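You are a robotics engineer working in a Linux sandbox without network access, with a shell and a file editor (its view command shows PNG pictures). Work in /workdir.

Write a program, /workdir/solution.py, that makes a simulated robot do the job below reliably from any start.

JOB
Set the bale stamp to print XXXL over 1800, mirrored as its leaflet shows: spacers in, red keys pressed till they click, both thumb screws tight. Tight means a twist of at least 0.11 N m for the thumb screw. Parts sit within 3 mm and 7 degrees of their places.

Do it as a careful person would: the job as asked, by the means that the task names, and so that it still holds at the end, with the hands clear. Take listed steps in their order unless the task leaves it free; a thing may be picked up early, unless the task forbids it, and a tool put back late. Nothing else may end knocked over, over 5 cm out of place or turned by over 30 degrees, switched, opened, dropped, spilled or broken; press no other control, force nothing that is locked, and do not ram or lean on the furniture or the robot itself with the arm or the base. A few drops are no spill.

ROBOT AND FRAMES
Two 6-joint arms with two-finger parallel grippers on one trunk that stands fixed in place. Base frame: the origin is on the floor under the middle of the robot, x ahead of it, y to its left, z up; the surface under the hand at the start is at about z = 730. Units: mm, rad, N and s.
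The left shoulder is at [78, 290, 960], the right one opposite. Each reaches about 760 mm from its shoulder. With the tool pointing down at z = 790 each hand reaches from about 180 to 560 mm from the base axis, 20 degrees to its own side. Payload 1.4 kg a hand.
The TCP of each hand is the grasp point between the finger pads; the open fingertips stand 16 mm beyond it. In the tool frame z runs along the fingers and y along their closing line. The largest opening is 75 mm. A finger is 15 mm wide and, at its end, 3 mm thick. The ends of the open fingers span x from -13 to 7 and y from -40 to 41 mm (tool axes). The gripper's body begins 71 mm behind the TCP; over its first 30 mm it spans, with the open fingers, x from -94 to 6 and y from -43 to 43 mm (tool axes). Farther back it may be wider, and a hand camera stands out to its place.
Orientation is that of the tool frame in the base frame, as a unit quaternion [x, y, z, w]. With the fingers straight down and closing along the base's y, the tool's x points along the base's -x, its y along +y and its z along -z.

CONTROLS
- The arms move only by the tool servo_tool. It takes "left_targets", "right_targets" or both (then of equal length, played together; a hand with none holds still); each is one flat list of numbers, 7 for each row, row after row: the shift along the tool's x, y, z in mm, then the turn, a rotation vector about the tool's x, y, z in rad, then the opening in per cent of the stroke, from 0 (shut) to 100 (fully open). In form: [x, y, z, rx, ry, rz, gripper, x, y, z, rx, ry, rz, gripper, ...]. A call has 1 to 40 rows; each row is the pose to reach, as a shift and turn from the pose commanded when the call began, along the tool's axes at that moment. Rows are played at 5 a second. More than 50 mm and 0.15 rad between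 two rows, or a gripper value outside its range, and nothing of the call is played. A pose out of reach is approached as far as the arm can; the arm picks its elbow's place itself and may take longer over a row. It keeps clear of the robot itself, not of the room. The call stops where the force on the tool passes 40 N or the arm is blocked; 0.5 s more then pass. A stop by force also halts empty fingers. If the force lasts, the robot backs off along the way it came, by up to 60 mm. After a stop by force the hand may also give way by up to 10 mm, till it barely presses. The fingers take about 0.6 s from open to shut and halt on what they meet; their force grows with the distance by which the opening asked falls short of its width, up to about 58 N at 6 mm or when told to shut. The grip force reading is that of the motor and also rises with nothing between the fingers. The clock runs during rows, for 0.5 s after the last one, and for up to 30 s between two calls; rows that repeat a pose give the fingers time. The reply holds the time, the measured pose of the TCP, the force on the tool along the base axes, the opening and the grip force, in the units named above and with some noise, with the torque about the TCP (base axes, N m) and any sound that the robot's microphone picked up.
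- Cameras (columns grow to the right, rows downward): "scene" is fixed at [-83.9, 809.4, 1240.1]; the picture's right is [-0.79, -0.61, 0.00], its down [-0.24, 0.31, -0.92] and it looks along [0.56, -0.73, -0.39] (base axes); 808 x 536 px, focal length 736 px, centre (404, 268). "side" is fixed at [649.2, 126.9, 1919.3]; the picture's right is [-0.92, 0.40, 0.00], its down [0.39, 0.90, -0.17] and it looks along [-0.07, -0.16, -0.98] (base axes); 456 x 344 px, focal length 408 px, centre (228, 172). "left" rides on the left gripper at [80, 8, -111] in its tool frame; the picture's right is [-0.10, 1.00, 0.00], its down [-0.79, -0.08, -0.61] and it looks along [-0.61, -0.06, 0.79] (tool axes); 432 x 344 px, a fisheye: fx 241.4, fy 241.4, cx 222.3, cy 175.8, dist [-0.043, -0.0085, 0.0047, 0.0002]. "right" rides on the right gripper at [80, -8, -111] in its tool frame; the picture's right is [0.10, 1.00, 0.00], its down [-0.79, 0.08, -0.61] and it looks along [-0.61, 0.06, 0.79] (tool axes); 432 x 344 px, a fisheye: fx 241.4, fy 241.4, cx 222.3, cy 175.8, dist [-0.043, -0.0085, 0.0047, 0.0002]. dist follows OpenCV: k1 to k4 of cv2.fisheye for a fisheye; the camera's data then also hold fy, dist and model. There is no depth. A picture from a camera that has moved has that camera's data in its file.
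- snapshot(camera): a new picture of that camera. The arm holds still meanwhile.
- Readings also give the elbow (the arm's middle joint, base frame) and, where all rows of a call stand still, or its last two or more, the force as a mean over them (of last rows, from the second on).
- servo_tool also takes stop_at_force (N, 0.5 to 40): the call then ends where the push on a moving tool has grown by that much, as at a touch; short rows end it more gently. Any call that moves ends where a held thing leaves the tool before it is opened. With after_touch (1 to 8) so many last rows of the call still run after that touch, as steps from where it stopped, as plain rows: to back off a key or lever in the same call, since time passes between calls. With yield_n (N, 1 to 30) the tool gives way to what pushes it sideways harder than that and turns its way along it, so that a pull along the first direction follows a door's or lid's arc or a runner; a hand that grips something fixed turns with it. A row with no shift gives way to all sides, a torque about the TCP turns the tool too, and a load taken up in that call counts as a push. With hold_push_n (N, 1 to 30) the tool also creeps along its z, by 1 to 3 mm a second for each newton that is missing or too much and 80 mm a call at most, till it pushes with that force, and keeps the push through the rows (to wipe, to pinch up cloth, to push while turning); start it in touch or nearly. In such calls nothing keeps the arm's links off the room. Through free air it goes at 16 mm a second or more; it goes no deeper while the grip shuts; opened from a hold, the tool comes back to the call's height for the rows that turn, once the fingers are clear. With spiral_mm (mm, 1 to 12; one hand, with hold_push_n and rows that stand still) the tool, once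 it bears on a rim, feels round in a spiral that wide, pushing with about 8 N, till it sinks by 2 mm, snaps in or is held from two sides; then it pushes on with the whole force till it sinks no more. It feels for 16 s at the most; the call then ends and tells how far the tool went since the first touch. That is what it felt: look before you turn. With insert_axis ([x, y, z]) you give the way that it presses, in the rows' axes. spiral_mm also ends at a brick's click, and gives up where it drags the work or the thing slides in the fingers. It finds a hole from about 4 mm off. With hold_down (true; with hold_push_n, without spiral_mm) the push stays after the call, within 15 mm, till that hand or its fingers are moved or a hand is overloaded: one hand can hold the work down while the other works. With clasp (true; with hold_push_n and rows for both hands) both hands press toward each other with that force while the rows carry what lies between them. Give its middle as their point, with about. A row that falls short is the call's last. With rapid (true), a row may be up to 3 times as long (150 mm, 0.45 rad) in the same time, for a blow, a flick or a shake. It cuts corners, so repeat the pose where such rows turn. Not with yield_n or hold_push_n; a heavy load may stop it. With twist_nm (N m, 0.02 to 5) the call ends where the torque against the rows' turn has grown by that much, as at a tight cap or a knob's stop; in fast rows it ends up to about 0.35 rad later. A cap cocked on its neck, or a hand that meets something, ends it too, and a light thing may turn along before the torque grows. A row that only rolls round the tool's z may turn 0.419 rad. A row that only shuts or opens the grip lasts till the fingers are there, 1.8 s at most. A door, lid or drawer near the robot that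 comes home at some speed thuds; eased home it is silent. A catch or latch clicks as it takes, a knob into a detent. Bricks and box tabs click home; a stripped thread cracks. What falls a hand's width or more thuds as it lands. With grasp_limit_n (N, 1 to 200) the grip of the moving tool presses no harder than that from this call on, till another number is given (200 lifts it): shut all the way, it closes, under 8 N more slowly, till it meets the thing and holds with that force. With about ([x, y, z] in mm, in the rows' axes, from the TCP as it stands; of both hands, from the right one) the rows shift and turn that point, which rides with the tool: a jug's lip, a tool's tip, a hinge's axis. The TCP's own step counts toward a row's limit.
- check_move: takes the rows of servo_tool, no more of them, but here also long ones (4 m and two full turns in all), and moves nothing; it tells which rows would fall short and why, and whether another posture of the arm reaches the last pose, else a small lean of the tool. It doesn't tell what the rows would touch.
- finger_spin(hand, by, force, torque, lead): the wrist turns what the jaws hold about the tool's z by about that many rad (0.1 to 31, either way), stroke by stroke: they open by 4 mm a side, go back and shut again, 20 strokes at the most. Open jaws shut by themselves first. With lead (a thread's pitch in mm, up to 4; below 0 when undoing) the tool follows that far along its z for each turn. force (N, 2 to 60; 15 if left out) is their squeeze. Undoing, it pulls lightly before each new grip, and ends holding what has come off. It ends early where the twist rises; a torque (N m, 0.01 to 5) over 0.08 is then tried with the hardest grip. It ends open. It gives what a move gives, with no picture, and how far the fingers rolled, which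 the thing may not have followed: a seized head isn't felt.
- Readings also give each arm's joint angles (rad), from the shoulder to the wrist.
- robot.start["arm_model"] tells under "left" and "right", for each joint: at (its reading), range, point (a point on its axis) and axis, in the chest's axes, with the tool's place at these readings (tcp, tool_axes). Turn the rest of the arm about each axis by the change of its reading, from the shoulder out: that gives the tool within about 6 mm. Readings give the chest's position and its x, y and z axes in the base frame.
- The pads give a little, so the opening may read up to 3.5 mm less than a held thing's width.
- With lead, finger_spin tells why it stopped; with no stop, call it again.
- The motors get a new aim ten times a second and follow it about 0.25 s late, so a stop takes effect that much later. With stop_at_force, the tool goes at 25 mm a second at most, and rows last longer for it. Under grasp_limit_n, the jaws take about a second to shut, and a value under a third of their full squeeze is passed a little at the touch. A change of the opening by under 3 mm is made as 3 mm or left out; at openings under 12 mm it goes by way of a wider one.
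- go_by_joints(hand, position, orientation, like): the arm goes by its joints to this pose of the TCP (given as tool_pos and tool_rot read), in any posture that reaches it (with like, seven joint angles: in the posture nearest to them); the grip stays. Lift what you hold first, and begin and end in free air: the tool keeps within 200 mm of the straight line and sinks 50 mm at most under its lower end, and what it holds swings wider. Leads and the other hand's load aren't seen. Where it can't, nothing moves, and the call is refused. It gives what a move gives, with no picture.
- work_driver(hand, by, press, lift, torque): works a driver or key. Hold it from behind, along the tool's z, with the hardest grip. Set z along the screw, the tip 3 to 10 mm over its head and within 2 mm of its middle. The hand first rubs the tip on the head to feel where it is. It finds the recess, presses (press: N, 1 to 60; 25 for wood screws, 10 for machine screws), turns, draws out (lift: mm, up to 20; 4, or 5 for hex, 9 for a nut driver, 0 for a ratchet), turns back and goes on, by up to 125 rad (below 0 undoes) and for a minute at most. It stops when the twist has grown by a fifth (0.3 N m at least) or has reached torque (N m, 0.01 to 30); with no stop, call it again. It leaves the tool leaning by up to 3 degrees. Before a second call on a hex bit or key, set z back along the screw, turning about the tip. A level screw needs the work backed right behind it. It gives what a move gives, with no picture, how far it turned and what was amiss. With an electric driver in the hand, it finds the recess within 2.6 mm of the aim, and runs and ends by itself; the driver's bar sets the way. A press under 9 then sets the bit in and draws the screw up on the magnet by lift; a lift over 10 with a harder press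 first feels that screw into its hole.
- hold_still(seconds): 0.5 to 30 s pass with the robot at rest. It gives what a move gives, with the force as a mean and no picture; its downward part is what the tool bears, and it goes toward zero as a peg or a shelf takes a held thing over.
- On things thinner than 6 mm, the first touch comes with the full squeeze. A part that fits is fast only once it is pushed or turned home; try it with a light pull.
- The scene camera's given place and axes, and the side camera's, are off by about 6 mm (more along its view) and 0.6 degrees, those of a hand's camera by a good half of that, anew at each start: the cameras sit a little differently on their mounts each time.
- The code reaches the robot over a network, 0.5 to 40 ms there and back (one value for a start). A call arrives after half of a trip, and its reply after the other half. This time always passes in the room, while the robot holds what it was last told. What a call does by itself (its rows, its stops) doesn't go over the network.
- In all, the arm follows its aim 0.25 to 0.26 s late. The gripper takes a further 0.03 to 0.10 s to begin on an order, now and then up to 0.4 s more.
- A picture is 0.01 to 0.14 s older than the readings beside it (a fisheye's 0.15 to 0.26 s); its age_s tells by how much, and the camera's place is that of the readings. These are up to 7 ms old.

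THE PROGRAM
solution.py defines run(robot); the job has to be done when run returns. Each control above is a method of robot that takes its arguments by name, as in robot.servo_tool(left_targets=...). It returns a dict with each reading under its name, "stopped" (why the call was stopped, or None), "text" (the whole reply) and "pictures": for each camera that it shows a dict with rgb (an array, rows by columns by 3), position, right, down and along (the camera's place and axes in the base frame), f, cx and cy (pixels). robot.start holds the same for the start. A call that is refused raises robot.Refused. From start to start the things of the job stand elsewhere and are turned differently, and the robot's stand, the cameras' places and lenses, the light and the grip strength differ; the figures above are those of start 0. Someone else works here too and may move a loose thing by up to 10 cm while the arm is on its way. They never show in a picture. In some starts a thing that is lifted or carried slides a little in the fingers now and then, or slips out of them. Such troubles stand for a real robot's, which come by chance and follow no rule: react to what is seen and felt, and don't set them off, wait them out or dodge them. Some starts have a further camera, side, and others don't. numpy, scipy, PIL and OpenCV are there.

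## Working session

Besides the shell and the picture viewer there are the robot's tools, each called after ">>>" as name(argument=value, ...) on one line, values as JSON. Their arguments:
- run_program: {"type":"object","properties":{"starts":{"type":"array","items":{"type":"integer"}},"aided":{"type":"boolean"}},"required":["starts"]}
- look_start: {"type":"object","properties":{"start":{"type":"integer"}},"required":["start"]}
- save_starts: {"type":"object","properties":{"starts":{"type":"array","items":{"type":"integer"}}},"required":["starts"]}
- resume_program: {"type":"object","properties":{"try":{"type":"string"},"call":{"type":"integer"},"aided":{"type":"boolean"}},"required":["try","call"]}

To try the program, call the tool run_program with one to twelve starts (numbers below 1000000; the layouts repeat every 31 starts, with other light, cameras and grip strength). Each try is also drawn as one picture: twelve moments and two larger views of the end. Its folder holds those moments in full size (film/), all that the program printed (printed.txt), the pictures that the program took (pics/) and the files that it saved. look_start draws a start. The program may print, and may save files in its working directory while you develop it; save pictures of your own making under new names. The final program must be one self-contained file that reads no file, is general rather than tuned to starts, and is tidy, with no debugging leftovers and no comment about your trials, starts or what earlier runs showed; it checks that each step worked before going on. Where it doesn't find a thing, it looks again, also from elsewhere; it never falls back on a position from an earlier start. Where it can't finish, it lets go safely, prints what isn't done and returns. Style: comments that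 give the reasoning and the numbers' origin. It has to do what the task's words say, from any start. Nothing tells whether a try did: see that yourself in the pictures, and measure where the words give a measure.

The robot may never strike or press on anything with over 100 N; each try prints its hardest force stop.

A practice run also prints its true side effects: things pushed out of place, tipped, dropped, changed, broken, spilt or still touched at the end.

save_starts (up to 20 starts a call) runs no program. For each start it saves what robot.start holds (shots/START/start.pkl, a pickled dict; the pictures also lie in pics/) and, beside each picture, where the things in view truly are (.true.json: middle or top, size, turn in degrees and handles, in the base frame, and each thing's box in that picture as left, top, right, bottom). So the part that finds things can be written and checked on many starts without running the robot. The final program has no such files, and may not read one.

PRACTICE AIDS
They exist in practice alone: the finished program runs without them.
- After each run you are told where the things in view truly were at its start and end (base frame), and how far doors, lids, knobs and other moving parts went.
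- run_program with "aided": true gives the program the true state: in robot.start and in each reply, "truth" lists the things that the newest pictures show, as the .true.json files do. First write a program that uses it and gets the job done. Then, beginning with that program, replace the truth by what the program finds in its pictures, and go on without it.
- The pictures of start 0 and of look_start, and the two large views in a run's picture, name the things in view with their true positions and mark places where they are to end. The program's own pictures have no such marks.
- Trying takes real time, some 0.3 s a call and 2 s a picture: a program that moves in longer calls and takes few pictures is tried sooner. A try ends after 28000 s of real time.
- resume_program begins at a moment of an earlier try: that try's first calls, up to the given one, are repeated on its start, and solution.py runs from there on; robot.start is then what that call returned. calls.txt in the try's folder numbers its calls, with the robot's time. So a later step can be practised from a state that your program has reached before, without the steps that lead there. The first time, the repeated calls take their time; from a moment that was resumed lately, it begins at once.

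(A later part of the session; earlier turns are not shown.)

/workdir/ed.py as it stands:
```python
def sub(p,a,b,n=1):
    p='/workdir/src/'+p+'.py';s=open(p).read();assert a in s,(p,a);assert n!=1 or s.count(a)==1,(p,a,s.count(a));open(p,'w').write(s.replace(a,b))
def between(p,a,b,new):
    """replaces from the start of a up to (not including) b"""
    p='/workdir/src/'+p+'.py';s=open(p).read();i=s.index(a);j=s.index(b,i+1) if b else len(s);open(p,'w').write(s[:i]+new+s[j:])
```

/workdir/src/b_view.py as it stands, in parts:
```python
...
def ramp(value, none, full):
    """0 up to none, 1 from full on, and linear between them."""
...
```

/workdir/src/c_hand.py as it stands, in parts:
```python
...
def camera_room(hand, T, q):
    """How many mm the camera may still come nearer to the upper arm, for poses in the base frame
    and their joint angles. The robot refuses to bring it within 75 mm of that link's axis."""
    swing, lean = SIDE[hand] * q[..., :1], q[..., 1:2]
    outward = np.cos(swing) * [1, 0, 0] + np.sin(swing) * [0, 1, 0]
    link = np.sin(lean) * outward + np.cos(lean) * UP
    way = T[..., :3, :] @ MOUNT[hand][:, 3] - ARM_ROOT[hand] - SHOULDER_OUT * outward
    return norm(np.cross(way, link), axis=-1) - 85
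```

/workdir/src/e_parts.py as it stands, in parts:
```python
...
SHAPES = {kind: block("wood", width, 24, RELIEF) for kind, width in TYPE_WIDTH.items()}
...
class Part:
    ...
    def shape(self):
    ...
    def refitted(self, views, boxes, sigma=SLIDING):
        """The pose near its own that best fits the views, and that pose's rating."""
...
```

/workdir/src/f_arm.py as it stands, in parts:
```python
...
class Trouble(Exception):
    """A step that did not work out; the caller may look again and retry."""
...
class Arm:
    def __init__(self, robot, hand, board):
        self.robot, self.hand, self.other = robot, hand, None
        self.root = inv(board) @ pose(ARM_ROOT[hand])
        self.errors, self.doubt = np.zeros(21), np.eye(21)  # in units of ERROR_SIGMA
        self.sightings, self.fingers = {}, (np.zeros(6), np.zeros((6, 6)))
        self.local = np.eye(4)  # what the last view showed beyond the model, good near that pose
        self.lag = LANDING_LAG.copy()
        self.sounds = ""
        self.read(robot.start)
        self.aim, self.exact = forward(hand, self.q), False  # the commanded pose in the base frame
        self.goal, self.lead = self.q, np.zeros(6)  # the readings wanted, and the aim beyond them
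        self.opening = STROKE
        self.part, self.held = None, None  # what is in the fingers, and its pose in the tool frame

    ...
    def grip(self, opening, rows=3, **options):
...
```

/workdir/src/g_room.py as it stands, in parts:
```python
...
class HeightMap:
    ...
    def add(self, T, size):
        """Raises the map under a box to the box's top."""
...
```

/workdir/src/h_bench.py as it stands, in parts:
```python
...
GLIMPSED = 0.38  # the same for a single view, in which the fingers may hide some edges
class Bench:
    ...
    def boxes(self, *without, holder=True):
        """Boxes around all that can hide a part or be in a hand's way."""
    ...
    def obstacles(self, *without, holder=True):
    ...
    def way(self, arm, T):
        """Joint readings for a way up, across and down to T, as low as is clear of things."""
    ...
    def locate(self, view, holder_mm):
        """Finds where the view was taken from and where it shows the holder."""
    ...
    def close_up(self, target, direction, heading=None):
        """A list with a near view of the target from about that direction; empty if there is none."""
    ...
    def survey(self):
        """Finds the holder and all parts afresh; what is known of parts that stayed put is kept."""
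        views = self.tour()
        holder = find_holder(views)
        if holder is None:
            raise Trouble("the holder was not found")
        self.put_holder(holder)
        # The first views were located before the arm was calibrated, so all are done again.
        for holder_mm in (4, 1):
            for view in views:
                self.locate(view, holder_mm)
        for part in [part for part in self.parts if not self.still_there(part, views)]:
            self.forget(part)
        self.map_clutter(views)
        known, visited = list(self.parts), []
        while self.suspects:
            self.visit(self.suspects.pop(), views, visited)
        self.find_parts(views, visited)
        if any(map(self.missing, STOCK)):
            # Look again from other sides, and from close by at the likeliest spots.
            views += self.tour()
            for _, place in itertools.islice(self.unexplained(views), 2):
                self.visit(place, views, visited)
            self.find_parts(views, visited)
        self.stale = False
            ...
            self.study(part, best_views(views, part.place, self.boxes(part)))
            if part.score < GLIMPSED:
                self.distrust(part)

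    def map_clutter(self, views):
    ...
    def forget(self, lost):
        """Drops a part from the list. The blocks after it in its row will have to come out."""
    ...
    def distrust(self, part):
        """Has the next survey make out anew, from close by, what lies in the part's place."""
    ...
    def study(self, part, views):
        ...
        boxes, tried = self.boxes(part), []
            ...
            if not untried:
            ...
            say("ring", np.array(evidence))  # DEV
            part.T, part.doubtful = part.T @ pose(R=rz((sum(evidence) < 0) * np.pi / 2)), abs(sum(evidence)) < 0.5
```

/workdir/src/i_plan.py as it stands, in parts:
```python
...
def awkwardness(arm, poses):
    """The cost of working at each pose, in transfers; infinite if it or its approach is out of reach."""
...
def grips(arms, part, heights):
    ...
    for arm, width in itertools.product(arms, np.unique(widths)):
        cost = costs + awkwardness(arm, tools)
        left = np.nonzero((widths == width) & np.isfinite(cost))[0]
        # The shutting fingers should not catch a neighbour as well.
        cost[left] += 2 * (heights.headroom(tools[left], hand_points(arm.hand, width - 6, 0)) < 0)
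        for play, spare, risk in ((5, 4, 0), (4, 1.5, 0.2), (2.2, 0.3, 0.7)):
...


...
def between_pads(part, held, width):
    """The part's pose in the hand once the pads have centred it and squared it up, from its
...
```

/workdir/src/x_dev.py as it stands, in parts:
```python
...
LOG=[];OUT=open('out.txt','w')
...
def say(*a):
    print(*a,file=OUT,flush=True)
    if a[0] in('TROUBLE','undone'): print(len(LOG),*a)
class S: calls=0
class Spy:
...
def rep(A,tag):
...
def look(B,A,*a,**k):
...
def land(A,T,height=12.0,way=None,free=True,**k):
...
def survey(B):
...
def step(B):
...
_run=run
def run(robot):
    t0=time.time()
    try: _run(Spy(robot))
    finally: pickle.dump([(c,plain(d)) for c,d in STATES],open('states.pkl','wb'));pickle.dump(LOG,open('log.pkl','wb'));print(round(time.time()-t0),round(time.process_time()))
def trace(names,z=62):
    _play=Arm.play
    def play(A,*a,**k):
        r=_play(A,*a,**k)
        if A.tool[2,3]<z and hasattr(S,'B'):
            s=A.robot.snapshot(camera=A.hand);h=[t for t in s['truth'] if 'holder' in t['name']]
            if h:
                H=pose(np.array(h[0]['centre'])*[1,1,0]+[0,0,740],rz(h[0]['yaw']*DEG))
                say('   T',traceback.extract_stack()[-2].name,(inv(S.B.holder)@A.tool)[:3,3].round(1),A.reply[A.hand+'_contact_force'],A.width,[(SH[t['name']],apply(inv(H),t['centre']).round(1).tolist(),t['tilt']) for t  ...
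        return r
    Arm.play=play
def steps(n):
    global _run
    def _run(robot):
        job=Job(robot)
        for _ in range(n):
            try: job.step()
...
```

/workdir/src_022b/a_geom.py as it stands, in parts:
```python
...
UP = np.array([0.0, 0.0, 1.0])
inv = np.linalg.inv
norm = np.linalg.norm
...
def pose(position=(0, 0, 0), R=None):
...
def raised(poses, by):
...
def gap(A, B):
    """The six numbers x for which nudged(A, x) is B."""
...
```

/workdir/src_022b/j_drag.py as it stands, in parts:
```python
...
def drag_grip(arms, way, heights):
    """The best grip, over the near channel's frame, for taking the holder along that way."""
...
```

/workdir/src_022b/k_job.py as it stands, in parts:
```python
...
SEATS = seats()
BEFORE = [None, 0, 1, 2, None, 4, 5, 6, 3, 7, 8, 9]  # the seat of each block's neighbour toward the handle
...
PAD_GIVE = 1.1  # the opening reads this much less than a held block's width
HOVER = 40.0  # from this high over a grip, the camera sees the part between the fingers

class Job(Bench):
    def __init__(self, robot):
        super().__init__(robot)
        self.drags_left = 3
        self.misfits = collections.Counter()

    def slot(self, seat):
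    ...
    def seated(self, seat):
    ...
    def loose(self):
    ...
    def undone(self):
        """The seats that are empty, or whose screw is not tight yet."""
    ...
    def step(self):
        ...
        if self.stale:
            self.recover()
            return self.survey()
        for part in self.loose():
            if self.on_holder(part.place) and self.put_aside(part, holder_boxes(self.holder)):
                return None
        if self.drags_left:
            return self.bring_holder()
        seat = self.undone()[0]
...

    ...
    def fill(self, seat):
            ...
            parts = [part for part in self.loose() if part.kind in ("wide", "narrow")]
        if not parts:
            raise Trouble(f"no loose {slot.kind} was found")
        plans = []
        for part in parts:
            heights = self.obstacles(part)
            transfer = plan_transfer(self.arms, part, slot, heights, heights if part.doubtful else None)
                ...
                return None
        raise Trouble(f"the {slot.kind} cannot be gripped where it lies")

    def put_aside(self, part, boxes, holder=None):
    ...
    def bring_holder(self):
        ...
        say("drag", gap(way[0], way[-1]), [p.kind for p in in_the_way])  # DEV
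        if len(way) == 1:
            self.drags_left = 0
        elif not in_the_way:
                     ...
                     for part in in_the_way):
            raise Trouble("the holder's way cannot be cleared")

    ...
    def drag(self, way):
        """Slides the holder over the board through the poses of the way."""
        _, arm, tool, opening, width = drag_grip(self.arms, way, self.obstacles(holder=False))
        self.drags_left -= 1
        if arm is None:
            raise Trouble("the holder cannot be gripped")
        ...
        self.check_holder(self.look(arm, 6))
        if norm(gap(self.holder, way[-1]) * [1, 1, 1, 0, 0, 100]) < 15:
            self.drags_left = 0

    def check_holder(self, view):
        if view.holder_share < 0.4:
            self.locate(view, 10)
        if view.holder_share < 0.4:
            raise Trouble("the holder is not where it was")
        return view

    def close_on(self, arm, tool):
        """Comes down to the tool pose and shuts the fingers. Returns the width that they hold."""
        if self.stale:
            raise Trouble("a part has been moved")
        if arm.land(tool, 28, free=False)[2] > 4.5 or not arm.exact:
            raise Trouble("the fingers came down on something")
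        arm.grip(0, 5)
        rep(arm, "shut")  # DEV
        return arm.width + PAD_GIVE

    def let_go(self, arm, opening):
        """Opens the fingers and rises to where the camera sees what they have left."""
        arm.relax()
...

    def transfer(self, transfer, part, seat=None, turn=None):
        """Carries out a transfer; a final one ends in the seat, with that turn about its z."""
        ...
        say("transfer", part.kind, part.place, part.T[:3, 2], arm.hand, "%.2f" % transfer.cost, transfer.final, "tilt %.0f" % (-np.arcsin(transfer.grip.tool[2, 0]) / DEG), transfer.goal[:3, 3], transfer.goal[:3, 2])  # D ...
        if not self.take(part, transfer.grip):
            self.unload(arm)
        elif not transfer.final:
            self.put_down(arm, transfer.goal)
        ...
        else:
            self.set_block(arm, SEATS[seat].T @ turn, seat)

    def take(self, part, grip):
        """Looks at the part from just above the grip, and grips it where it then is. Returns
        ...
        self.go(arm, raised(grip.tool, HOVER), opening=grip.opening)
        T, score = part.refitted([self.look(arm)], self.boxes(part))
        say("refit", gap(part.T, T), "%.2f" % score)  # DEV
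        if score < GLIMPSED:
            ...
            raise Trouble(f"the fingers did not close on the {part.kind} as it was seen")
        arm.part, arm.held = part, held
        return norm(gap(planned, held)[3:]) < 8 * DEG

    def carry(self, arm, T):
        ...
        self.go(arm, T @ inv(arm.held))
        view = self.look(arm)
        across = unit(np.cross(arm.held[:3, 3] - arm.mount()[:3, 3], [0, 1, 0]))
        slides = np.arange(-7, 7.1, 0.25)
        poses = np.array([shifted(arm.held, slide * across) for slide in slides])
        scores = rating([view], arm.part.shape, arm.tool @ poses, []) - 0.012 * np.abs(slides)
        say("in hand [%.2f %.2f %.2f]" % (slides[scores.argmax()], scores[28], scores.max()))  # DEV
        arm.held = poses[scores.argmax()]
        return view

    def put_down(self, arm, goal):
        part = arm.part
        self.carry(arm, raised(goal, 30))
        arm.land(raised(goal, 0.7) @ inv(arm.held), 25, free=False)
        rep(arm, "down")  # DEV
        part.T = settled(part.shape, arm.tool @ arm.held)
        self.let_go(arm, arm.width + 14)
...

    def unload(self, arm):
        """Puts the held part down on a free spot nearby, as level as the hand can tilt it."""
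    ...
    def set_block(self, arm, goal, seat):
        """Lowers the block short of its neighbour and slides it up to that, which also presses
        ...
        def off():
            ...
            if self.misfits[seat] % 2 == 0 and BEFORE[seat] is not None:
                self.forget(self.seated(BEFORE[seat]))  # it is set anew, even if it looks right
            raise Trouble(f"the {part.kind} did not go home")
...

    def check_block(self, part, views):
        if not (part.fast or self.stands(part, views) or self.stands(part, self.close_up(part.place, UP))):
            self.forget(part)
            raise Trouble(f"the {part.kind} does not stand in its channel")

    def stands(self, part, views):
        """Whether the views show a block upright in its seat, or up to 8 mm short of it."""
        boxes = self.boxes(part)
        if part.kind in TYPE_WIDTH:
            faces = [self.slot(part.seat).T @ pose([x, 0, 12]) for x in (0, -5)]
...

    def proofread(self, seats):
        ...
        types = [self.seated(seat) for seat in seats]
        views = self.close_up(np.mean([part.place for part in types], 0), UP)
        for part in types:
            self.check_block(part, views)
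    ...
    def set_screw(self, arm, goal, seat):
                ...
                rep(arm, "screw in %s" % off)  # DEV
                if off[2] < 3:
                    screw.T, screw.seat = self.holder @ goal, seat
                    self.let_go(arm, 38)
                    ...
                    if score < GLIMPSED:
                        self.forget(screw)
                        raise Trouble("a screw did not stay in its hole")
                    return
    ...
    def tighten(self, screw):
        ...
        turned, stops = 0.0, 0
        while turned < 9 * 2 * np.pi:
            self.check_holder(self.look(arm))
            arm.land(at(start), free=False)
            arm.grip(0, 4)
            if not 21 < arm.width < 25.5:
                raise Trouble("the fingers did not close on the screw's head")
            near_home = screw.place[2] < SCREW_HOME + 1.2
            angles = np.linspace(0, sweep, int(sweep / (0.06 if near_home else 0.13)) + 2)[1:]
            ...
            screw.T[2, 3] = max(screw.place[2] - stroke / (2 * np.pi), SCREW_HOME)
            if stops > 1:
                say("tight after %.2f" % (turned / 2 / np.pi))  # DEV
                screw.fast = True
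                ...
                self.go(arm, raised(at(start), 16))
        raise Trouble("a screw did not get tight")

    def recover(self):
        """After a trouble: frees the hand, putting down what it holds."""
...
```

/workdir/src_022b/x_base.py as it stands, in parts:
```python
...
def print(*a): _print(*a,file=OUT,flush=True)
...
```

```bash
cd /workdir; cat > e1.py <<'E'
from ed import *
sub('c_hand','within 75 mm of','within about 75 mm of')
sub('h_bench',', abs(sum(evidence)) < 0.5',', False')
sub('k_job','''            self.recover()
            return self.survey()
        for part in self.loose():
''','''            self.recover()
            return self.survey()
        if self.drags_left == 0 and norm(gap(self.brought, self.holder) * LEVER) > 40:
            self.drags_left = 2
        # Strays come off the holder: the uppermost first, and a row from its open end.
        for part in sorted(self.loose(), key=lambda part: part.place @ (self.holder[:3, 0] - 3 * UP)):
''')
sub('k_job','''        self.drags_left = 3
''','''        self.drags_left, self.brought = 3, None  # the holder's pose when it had been brought near
''')
sub('k_job','''HOVER = 40.0''','''LEVER = np.array([1, 1, 1, 0, 0, 100])  # turns a gap between the holder's poses into mm at its ends
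HOVER = 40.0''')
sub('k_job','''        if not parts:
            raise Trouble(f"no loose''','''        if not parts:
            for part in [part for part in self.parts if part.seat is None]:
                if part.shape.material == SHAPES[slot.kind].material and part.kind != "stand":
                    self.forget(part)  # one of them may have been misread
            raise Trouble(f"no loose''')
sub('k_job','''        raise Trouble(f"the {slot.kind} cannot be gripped where it lies")
''','''        self.distrust(parts[0])
        raise Trouble(f"the {slot.kind} cannot be gripped where it lies")
''')
sub('k_job','''        if len(way) == 1:
''','''        self.brought = self.holder
        if len(way) == 1:
''')
sub('k_job','''        _, arm, tool, opening, width = drag_grip(self.arms, way, self.obstacles(holder=False))
''','''        aboard = [part for part in self.parts if part.seat is not None]
        _, arm, tool, opening, width = drag_grip(self.arms, way, self.obstacles(*aboard, holder=False))
''')
sub('k_job','''        if norm(gap(self.holder, way[-1]) * [1, 1, 1, 0, 0, 100]) < 15:
''','''        self.brought = self.holder
        if norm(gap(self.holder, way[-1]) * LEVER) < 15:
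''')
between('k_job','''    def close_on(''','''    def let_go''','''    def close_on(self, arm, tool):
        """Comes down to the tool pose and shuts the fingers. Returns the width that they hold,
        or 0 if they came down on something."""
        if self.stale:
            raise Trouble("a part has been moved")
        if arm.land(tool, 28, free=False)[2] > 4.5 or not arm.exact:
            return 0.0
        arm.grip(0, 5)
        rep(arm, "shut")  # DEV
        return arm.width + PAD_GIVE

''')
between('k_job','''        T, score = part.refitted([self.look(arm)], self.boxes(part))
        say("refit"''','''        arm.part, arm.held = part, held''','''        view = self.look(arm)
        T, score = part.refitted([view], self.boxes(part))
        say("refit", gap(part.T, T), "%.2f" % score)  # DEV
        part.T = pose(T[:3, 3], part.T[:3, :3]) if part.shape.round and abs(T[2, 2]) > 0.95 else T
        width = self.close_on(arm, part.T @ inv(planned)) if score > GLIMPSED else 0.0
        held = between_pads(part, inv(arm.tool) @ part.T, width)
        if held is None:
            arm.failures.append(grip.tool)
            self.distrust(part)
            raise Trouble(f"the {part.kind} could not be gripped as it was seen")
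''')
sub('k_job','''        view = self.look(arm)
        T, score = part.refitted([view], self.boxes(part))
        say("refit"''','''        T, score = part.refitted([self.look(arm)], self.boxes(part))
        say("refit"''')
sub('f_arm','''        self.sounds = ""
''','''        self.sounds = ""
        self.failures = []  # the tool's poses in grips that did not hold
''')
sub('i_plan','''        cost = costs + awkwardness(arm, tools)
''','''        cost = costs + awkwardness(arm, tools)
        for T in arm.failures:  # what did not work is tried in another way next time
            cost += ramp(norm((tools - T)[:, :3] * [30, 30, 30, 1], axis=(1, 2)), 40, 10)
''')
sub('k_job','''        if not self.take(part, transfer.grip):
            self.unload(arm)
''','''        arm.failures.append(transfer.grip.tool)  # until the transfer has worked
        if not self.take(part, transfer.grip):
            self.unload(arm)
''')
sub('k_job','''            arm.failures.append(grip.tool)
''','')
sub('k_job','''            self.set_block(arm, SEATS[seat].T @ turn, seat)
''','''            self.set_block(arm, SEATS[seat].T @ turn, seat)
        arm.failures.pop()
''')
sub('k_job','''        arm.land(raised(goal, 0.7) @ inv(arm.held), 25, free=False)
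        rep(arm, "down")  # DEV
''','''        off = arm.land(raised(goal, 0.7) @ inv(arm.held), 25, free=False)
        rep(arm, "down")  # DEV
        if off[2] > 7 and not self.stale:
            self.fixed.add(goal, (30, 30, 30))
            raise Trouble(f"the {part.kind} came down on something")
''')
sub('k_job','''        if part.score < GLIMPSED:
            raise Trouble(f"the {part.kind} did not come''','''        if part.score < GLIMPSED:
            self.distrust(part)
            raise Trouble(f"the {part.kind} did not come''')
sub('k_job','''                self.forget(self.seated(BEFORE[seat]))''','''                self.distrust(self.seated(BEFORE[seat]))''')
between('k_job','    def check_block','    def stands','''    def check_block(self, part, views):
        if not (part.fast or self.stands(part, views) or self.stands(part, self.over_holder(part.place))):
            self.distrust(part)
            raise Trouble(f"the {part.kind} does not stand in its channel")

    def over_holder(self, place):
        return [self.check_holder(view) for view in self.close_up(place, UP)]

''')
sub('k_job','''        views = self.close_up(np.mean([part.place for part in types], 0), UP)
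''','''        views = self.over_holder(np.mean([part.place for part in types], 0))
''')
between('k_job','    def check_holder','    def close_on','''    def check_holder(self, view):
        """Makes sure that the view has found the holder, by a wider search if need be."""
        if view.holder_share < 0.5:
            self.locate(view, 10)
        if view.holder_share < 0.4:
            raise Trouble("the holder is not where it was")
        return view

''')
sub('k_job','''                if off[2] < 3:
''','''                # On the rim the tool not only stays higher; the soft wrist also buckles aside.
                if off[2] + max(norm(off[:2]) - 1, 0) < 3.3:
''')
sub('k_job','''                        self.forget(screw)
''','''                        self.distrust(screw)
''')
sub('k_job','''                raise Trouble("the fingers did not close on the screw's head")
''','''                break
''')
sub('k_job','''            if not 21 < arm.width < 25.5:
''','''            if not 22 < arm.width < 24.2:  # an upright head reads 23.1 to 23.8, a cocked one more
''')
sub('k_job','''            if stops > 1:
''','''            if stops > 1 and near_home:
''')
sub('k_job','''        while turned < 9 * 2 * np.pi:
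''','''        while turned < 8 * 2 * np.pi and stops < 5:  # it takes 6 turns of 1 mm
''')
between('k_job','''        raise Trouble("a screw did not get tight")''','''    def recover''','''        self.misfits[screw] += 1
        if self.misfits[screw] > 1:
            self.distrust(screw)  # its thread has not caught, so it is set anew
        raise Trouble("a screw did not get tight")

''')
between('k_job','def run(robot)','','''def run(robot):
    # A spoilt picture can leave a fit without a solution; that counts as a trouble too.
    troubles = (Trouble, robot.Refused, ValueError, cv2.error)
    job, patience = Job(robot), 15
    for _ in range(200):
        if not job.undone() or not patience:
            break
        try:
            job.step()
        except troubles as trouble:
            say("TROUBLE", trouble, "" if isinstance(trouble, Trouble) else traceback.format_exc())  # DEV
            print(f"Looking again, as {trouble}.")
            job.stale, patience = True, patience - 1
    for finish in (job.recover, job.recover, *(functools.partial(job.park, arm) for arm in job.arms)):
        with contextlib.suppress(*troubles):
            finish()
    say("undone", job.undone())  # DEV
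    left = ", ".join(SEATS[seat].kind for seat in job.undone())
    print(f"Not done: {left}." if left else "The stamp is set, its keys have clicked and its screws are tight.")
''')
sub('x_dev',"""    if a[0] in('TROUBLE','undone'): print(len(LOG),*a)
""","""    if a[0] in('TROUBLE','undone'): print(len(LOG),end=' ')
""")
E
python e1.py; ./mk.sh src/x_dev.py; python lint.py; cat dry.py plansim.py resurvey.py
```

```text
unused os
unused resume
# runs solution.py against a kinematic stand-in that always returns the start's pictures
import os,sys,pickle
os.makedirs('/tmp/dry',exist_ok=True);os.chdir('/tmp/dry')
exec(compile(open('/workdir/solution.py').read(),'/workdir/solution.py','exec'))
sys.path.insert(0,'/workdir');import tr
class Fake:
    class Refused(Exception): pass
    def __init__(s,n):
        s.start=pickle.load(open(f'/workdir/shots/{n}/start.pkl','rb'));s.r=dict(s.start,stopped=None);s.truth=tr.truth(n)
        s.aim={h:forward(h,np.delete(s.start[h+'_joint angles'],2)) for h in SIDE}
    def set(s,h,T):
        s.aim[h]=T;s.r=dict(s.r);s.r[h+'_joint angles']=np.insert(inverse(h,T),2,0);return s.r
    def go_by_joints(s,hand,position,orientation,like=None): return s.set(hand,pose(position,Rotation.from_quat(orientation).as_matrix()))
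    def servo_tool(s,**k):
        for h in SIDE:
            if h+'_targets' in k:
                R=np.reshape(k[h+'_targets'],(-1,7));assert len(R)<=40
                P=[np.eye(4)]+[nudged(np.eye(4),r) for r in R]
                for a,b in zip(P,P[1:]): g=gap(a,b);assert norm(g[:3])<50 and norm(g[3:])<.15,g
                s.set(h,s.aim[h]@P[-1]);s.r['time_s']+=.5+.2*len(R)
        return s.r
    def snapshot(s,camera): return dict(pictures=s.start['pictures'],truth=s.truth)
def fit_camera(view,spread,holder,*a):
    view.information=np.eye(6);view.board_share=view.holder_share=0;return holder
f=Fake(int(sys.argv[1]));run(f);print(f.r['time_s'],len(LOG))
from dev import *
import tr
class R: pass
def world(s):
    W=BOARDS[s%31];r=R();r.start=start(s);arms=[Arm(r,h,W) for h in SIDE];parts=[];rng=np.random.default_rng(s)
    for t in tr.truth(s):
        k=SH.get(t['name'])
        if k is None or k in '7M': continue
        p=apply(inv(W),t['centre']);yaw=t['yaw']*DEG-yaw_of(W);Rm=rz(yaw)
        if t['tilt']>170: Rm=Rm@rx(np.pi)
        elif t['tilt']>20:
            out=p[:2]-np.clip(p[:2],-BOARD_HALF,BOARD_HALF);a=np.arctan2(out[1],out[0]);a+=wrapped(yaw-a,np.pi/2)
            flat=k!='screw' and abs(2*(p[2]+10)-SHAPES[k].size[0])<abs(2*(p[2]+10)-22)
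            Rm=rz(a)@ry(t['tilt']*DEG)@rz(np.pi*rng.integers(2)+(0 if flat else np.pi/2))
        parts.append(Part(k,resting(SHAPES[k],Rm,p,0 if p[2]>6 else -10),1))
    for k,p,y in(('7',(-126,-115),.5),('M',(-64,-50),.1),('stand',(245,100),0),('stand',(245,20),0)): parts.append(Part(k,resting(SHAPES[k],rz(y),p,0),1))
    fixed=clutter([],[]).add(pose([382,-22,17]),(30,30,55)).add(pose([378,-100,5]),(28,45,40)).add(pose([440,140,20]),(180,200,60)).add(inv(W)@SLAB[0],SLAB[1])
    return arms,parts,fixed
def settle(p,t):
    if t.final: return t.goal
    R=t.goal[:3,:3];a=R[:,np.abs(R[2]).argmax()];a=a*np.sign(a[2]);c=np.cross(a,UP)
    return resting(p.shape,from_rotvec(unit(c)*np.arcsin(norm(c)))@R,t.goal[:3,3],0)
def sim(s):
    arms,parts,fixed=world(s);H=pose([0,60,0]);log=[];fx=parts[-4:];loose=parts[:-4]
    def hm(H,*wo):
        h=fixed.copy()
        for b in (holder_boxes(H) if H is not None else [])+[p.box for p in parts if p not in wo]: h.add(*b)
        return h
    way,block=plan_drag(arms,H,fx,loose);g=drag_grip(arms,way,hm(None,*block));H0=H;H=way[-1]
    log.append(f'H{gap(H0,H)[:2].round()}{yaw_of(H)/DEG:.0f} n{len(way)} g{g.cost:.1f}')
    slots=[]
    for r,row in enumerate(ROWS):
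        x=55
        for i,k in enumerate(row):
            w=SHAPES[k].size;slots.append(({'spacer':1,'key':2}.get(k,0),Slot(k,H@pose([x-w[0]/2,ROW_Y[r],8+w[2]/2]))));x-=w[0]
    slots=[q for _,q in sorted(slots,key=lambda a:a[0])]+[Slot('screw',H@pose([x,0,SCREW_ENTERED])) for x in BOSS_X]
    keep=HeightMap()
    for T in way:
        for b in holder_boxes(T)[:2]: keep.add(*b)
    def tag(p,t): return f"{t.grip.arm.hand[0]}{np.degrees(np.arcsin(t.grip.tool[2,0]))*-1:.0f}"+('!' if t.grip.cost>.9 else '')
    for p in block:
        t=plan_transfer(arms,p,[q for q in slots if q.kind==p.kind][0],hm(H0,p),keep)
        if t is None: log.append('NOCLEAR'+p.kind);continue
        p.T=settle(p,t);log.append('clear'+p.kind[0])
    n=0
    for q in slots:
        seq=''
        for it in range(7):
            c=[(plan_transfer(arms,p,q,hm(H,p)),p) for p in loose if p.kind==q.kind];c=[a for a in c if a[0]]
            if not c: seq+=' FAIL';break
            t,p=min(c,key=lambda a:a[0].cost);seq+=tag(p,t);p.T=settle(p,t);n+=1
            if t.final: loose.remove(p);break
        else: seq+=' LOOP'
        log.append(q.kind[:2]+':'+seq)
    print(s,n,' '.join(log),flush=True)
if __name__=='__main__':
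    t0=time.time()
    for s in sys.argv[1:]: sim(int(s))
    print(time.time()-t0)
from dev import *
# resurvey.py run first : repeats find_parts on a logged tour, from the seated parts on
def say(*a): pass
def metal(v,H):
    m=np.any([v.outline(apply(T,CORNERS*z)) for T,z in holder_boxes(H)],0);v.materials['slate']=np.minimum(v.materials['slate'],1-grown(m,2)*ramp(v.grey,100,135))
def bench(l,keep=lambda k,T,seat:seat is not None):
    B=object.__new__(Job);B.holder=l['H'];B.arms=[];B.slab=lambda:l['slab'];B.parts=[];B.fixed=HeightMap()
    for k,T,seat in l['parts']:
        if keep(k,T,seat): p=Part(k,T,1);p.seat=seat;B.parts.append(p)
    return B
if __name__=='__main__':
    import dev;dev.say=say
    run,a=sys.argv[1],int(sys.argv[2]);drop=eval(sys.argv[3]) if len(sys.argv)>3 else []
    V=[v for v in load(run)[a:a+14] if v.l['tag']=='tour'][:12];B=bench(V[-1].l,lambda k,T,s:s is not None and s not in drop)
    for v in V: metal(v,B.holder)
    t=time.time();F=B.find_parts(V);tr=truths(V,int(run.split('start')[1]))
    for p in F:
        m=min(tr,key=lambda t:norm(t['p']-p.place));d=norm(m['p']-p.place)
        if p.kind!='stand' and(d>2.5 or m['tilt']>3 or B.on_holder(p.place) or np.abs(p.T[2,:3]).max()<.99): print(p.kind,p.place.round(),'%.2f'%p.score,'slant %.0f'%np.degrees(np.arccos(min(1,np.abs(p.T[2,:3]).max()))),'|',m['kind'],'%.1f'%d,m['tilt'])
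    print(len(F),{m:B.missing(m) for m in STOCK},round(time.time()-t),'s')
```

```bash
cd /workdir; cat > e1.py <<'E'
from ed import *
sub('k_job','''        self.misfits[screw] += 1
        if self.misfits[screw] > 1:
''','''        self.misfits[screw.seat] += 1
        if self.misfits[screw.seat] % 2 == 0:
''')
sub('k_job','''            raise Trouble("the holder's way cannot''','''            self.drags_left -= 1
            raise Trouble("the holder's way cannot''')
E
python e1.py; ./mk.sh src/x_dev.py; sed -i 's/.add(inv(W)@SLAB\[0\],SLAB\[1\])/.add(inv(W)@SLAB["left"][0],SLAB["left"][1]).add(inv(W)@SLAB["right"][0],SLAB["right"][1])/' plansim.py; sed -i 's/B.slab=lambda/B.slabs=lambda/; s/B.find_parts(V)/(setattr(B,"visit",lambda *a:False),(kn:=list(B.parts)),B.find_parts(V,[]),B.lying(*kn))[-1]/' resurvey.py; (timeout 100 python dry.py 2 | tail -5; tail -5 /tmp/dry/out.txt) & python plansim.py 21 17 23 6 4 11; wait
```

```text
21 25 H[ 60. -80.]25 n11 g0.1 clears X:l38 X:l38 X:l38l25 L:l0r12 1:r25 8:l-25r0 0:l0l-36r0 0:l50r50r0 sp:r12 sp:l50!r50r0 ke:r25 ke:r38l50l12 sc:r-12 sc:r38
17 22 H[ 10. -10.]-5 n2 g0.0 X:l12 X:l12 X:l12 L:l-25l-12 1:l12 8:l-25!l-36l12 0:l12 0:l12 sp:l-12 sp:l-12l50l-12 ke:l-12l0 ke:l-12l50l0 sc:l-12 sc:r25
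23 19 H[  70. -110.]-15 n12 g0.1 clears clear0 X:l25 X:l-25 X:l50l-36l25 L:r12 1:l0l50r0 8:l12 0:r0 0:l38l12 sp:r12 sp:l12 ke:l25 ke:r12 sc:r25 sc:r12
6 16 H[ 90. -80.]25 n11 g0.0 clearX X:r0 X:r0 X:r0 L:l25l-36r0 1:l50 8:l38 0:l25 0:l38 sp:r0 sp:l12 ke:r0 ke:r-12 sc:r-12 sc:r-12
  look 126 r tour [0. 0. 0.] 0.00 0.00 [ -6. -72.   6.] 
  look 127 r tour [0. 0. 0.] 0.00 0.00 [ -6. -72.   6.] 
  look 128 r tour [0. 0. 0.] 0.00 0.00 [ -6. -72.   6.] 
  look 129 r tour [0. 0. 0.] 0.00 0.00 [ -6. -72.   6.] 
  look 130 r tour [0. 0. 0.] 0.00 0.00 [ -6. -72.   6.] 
4 20 H[ 20. -20.]10 n3 g0.0 X:r12 X:l12 X:l-12l-36l12 L:l12 1:l12 8:l-25r50r0 0:l12 0:l-12 sp:r25 sp:r0 ke:l50 ke:r0r-36r12 sc:l12 sc:r25
11 18 H[ 100. -130.]-20 n14 g0.1 clearX clear1 clear8 cleark X:l0 X:l0 X:l25l0 L:l0 1:r12 8:l0 0:l25l0 0:l-25l0 sp:r38 sp:r50l0 ke:l0 ke:r25 sc:l12 sc:r25
121.42032647132874
```

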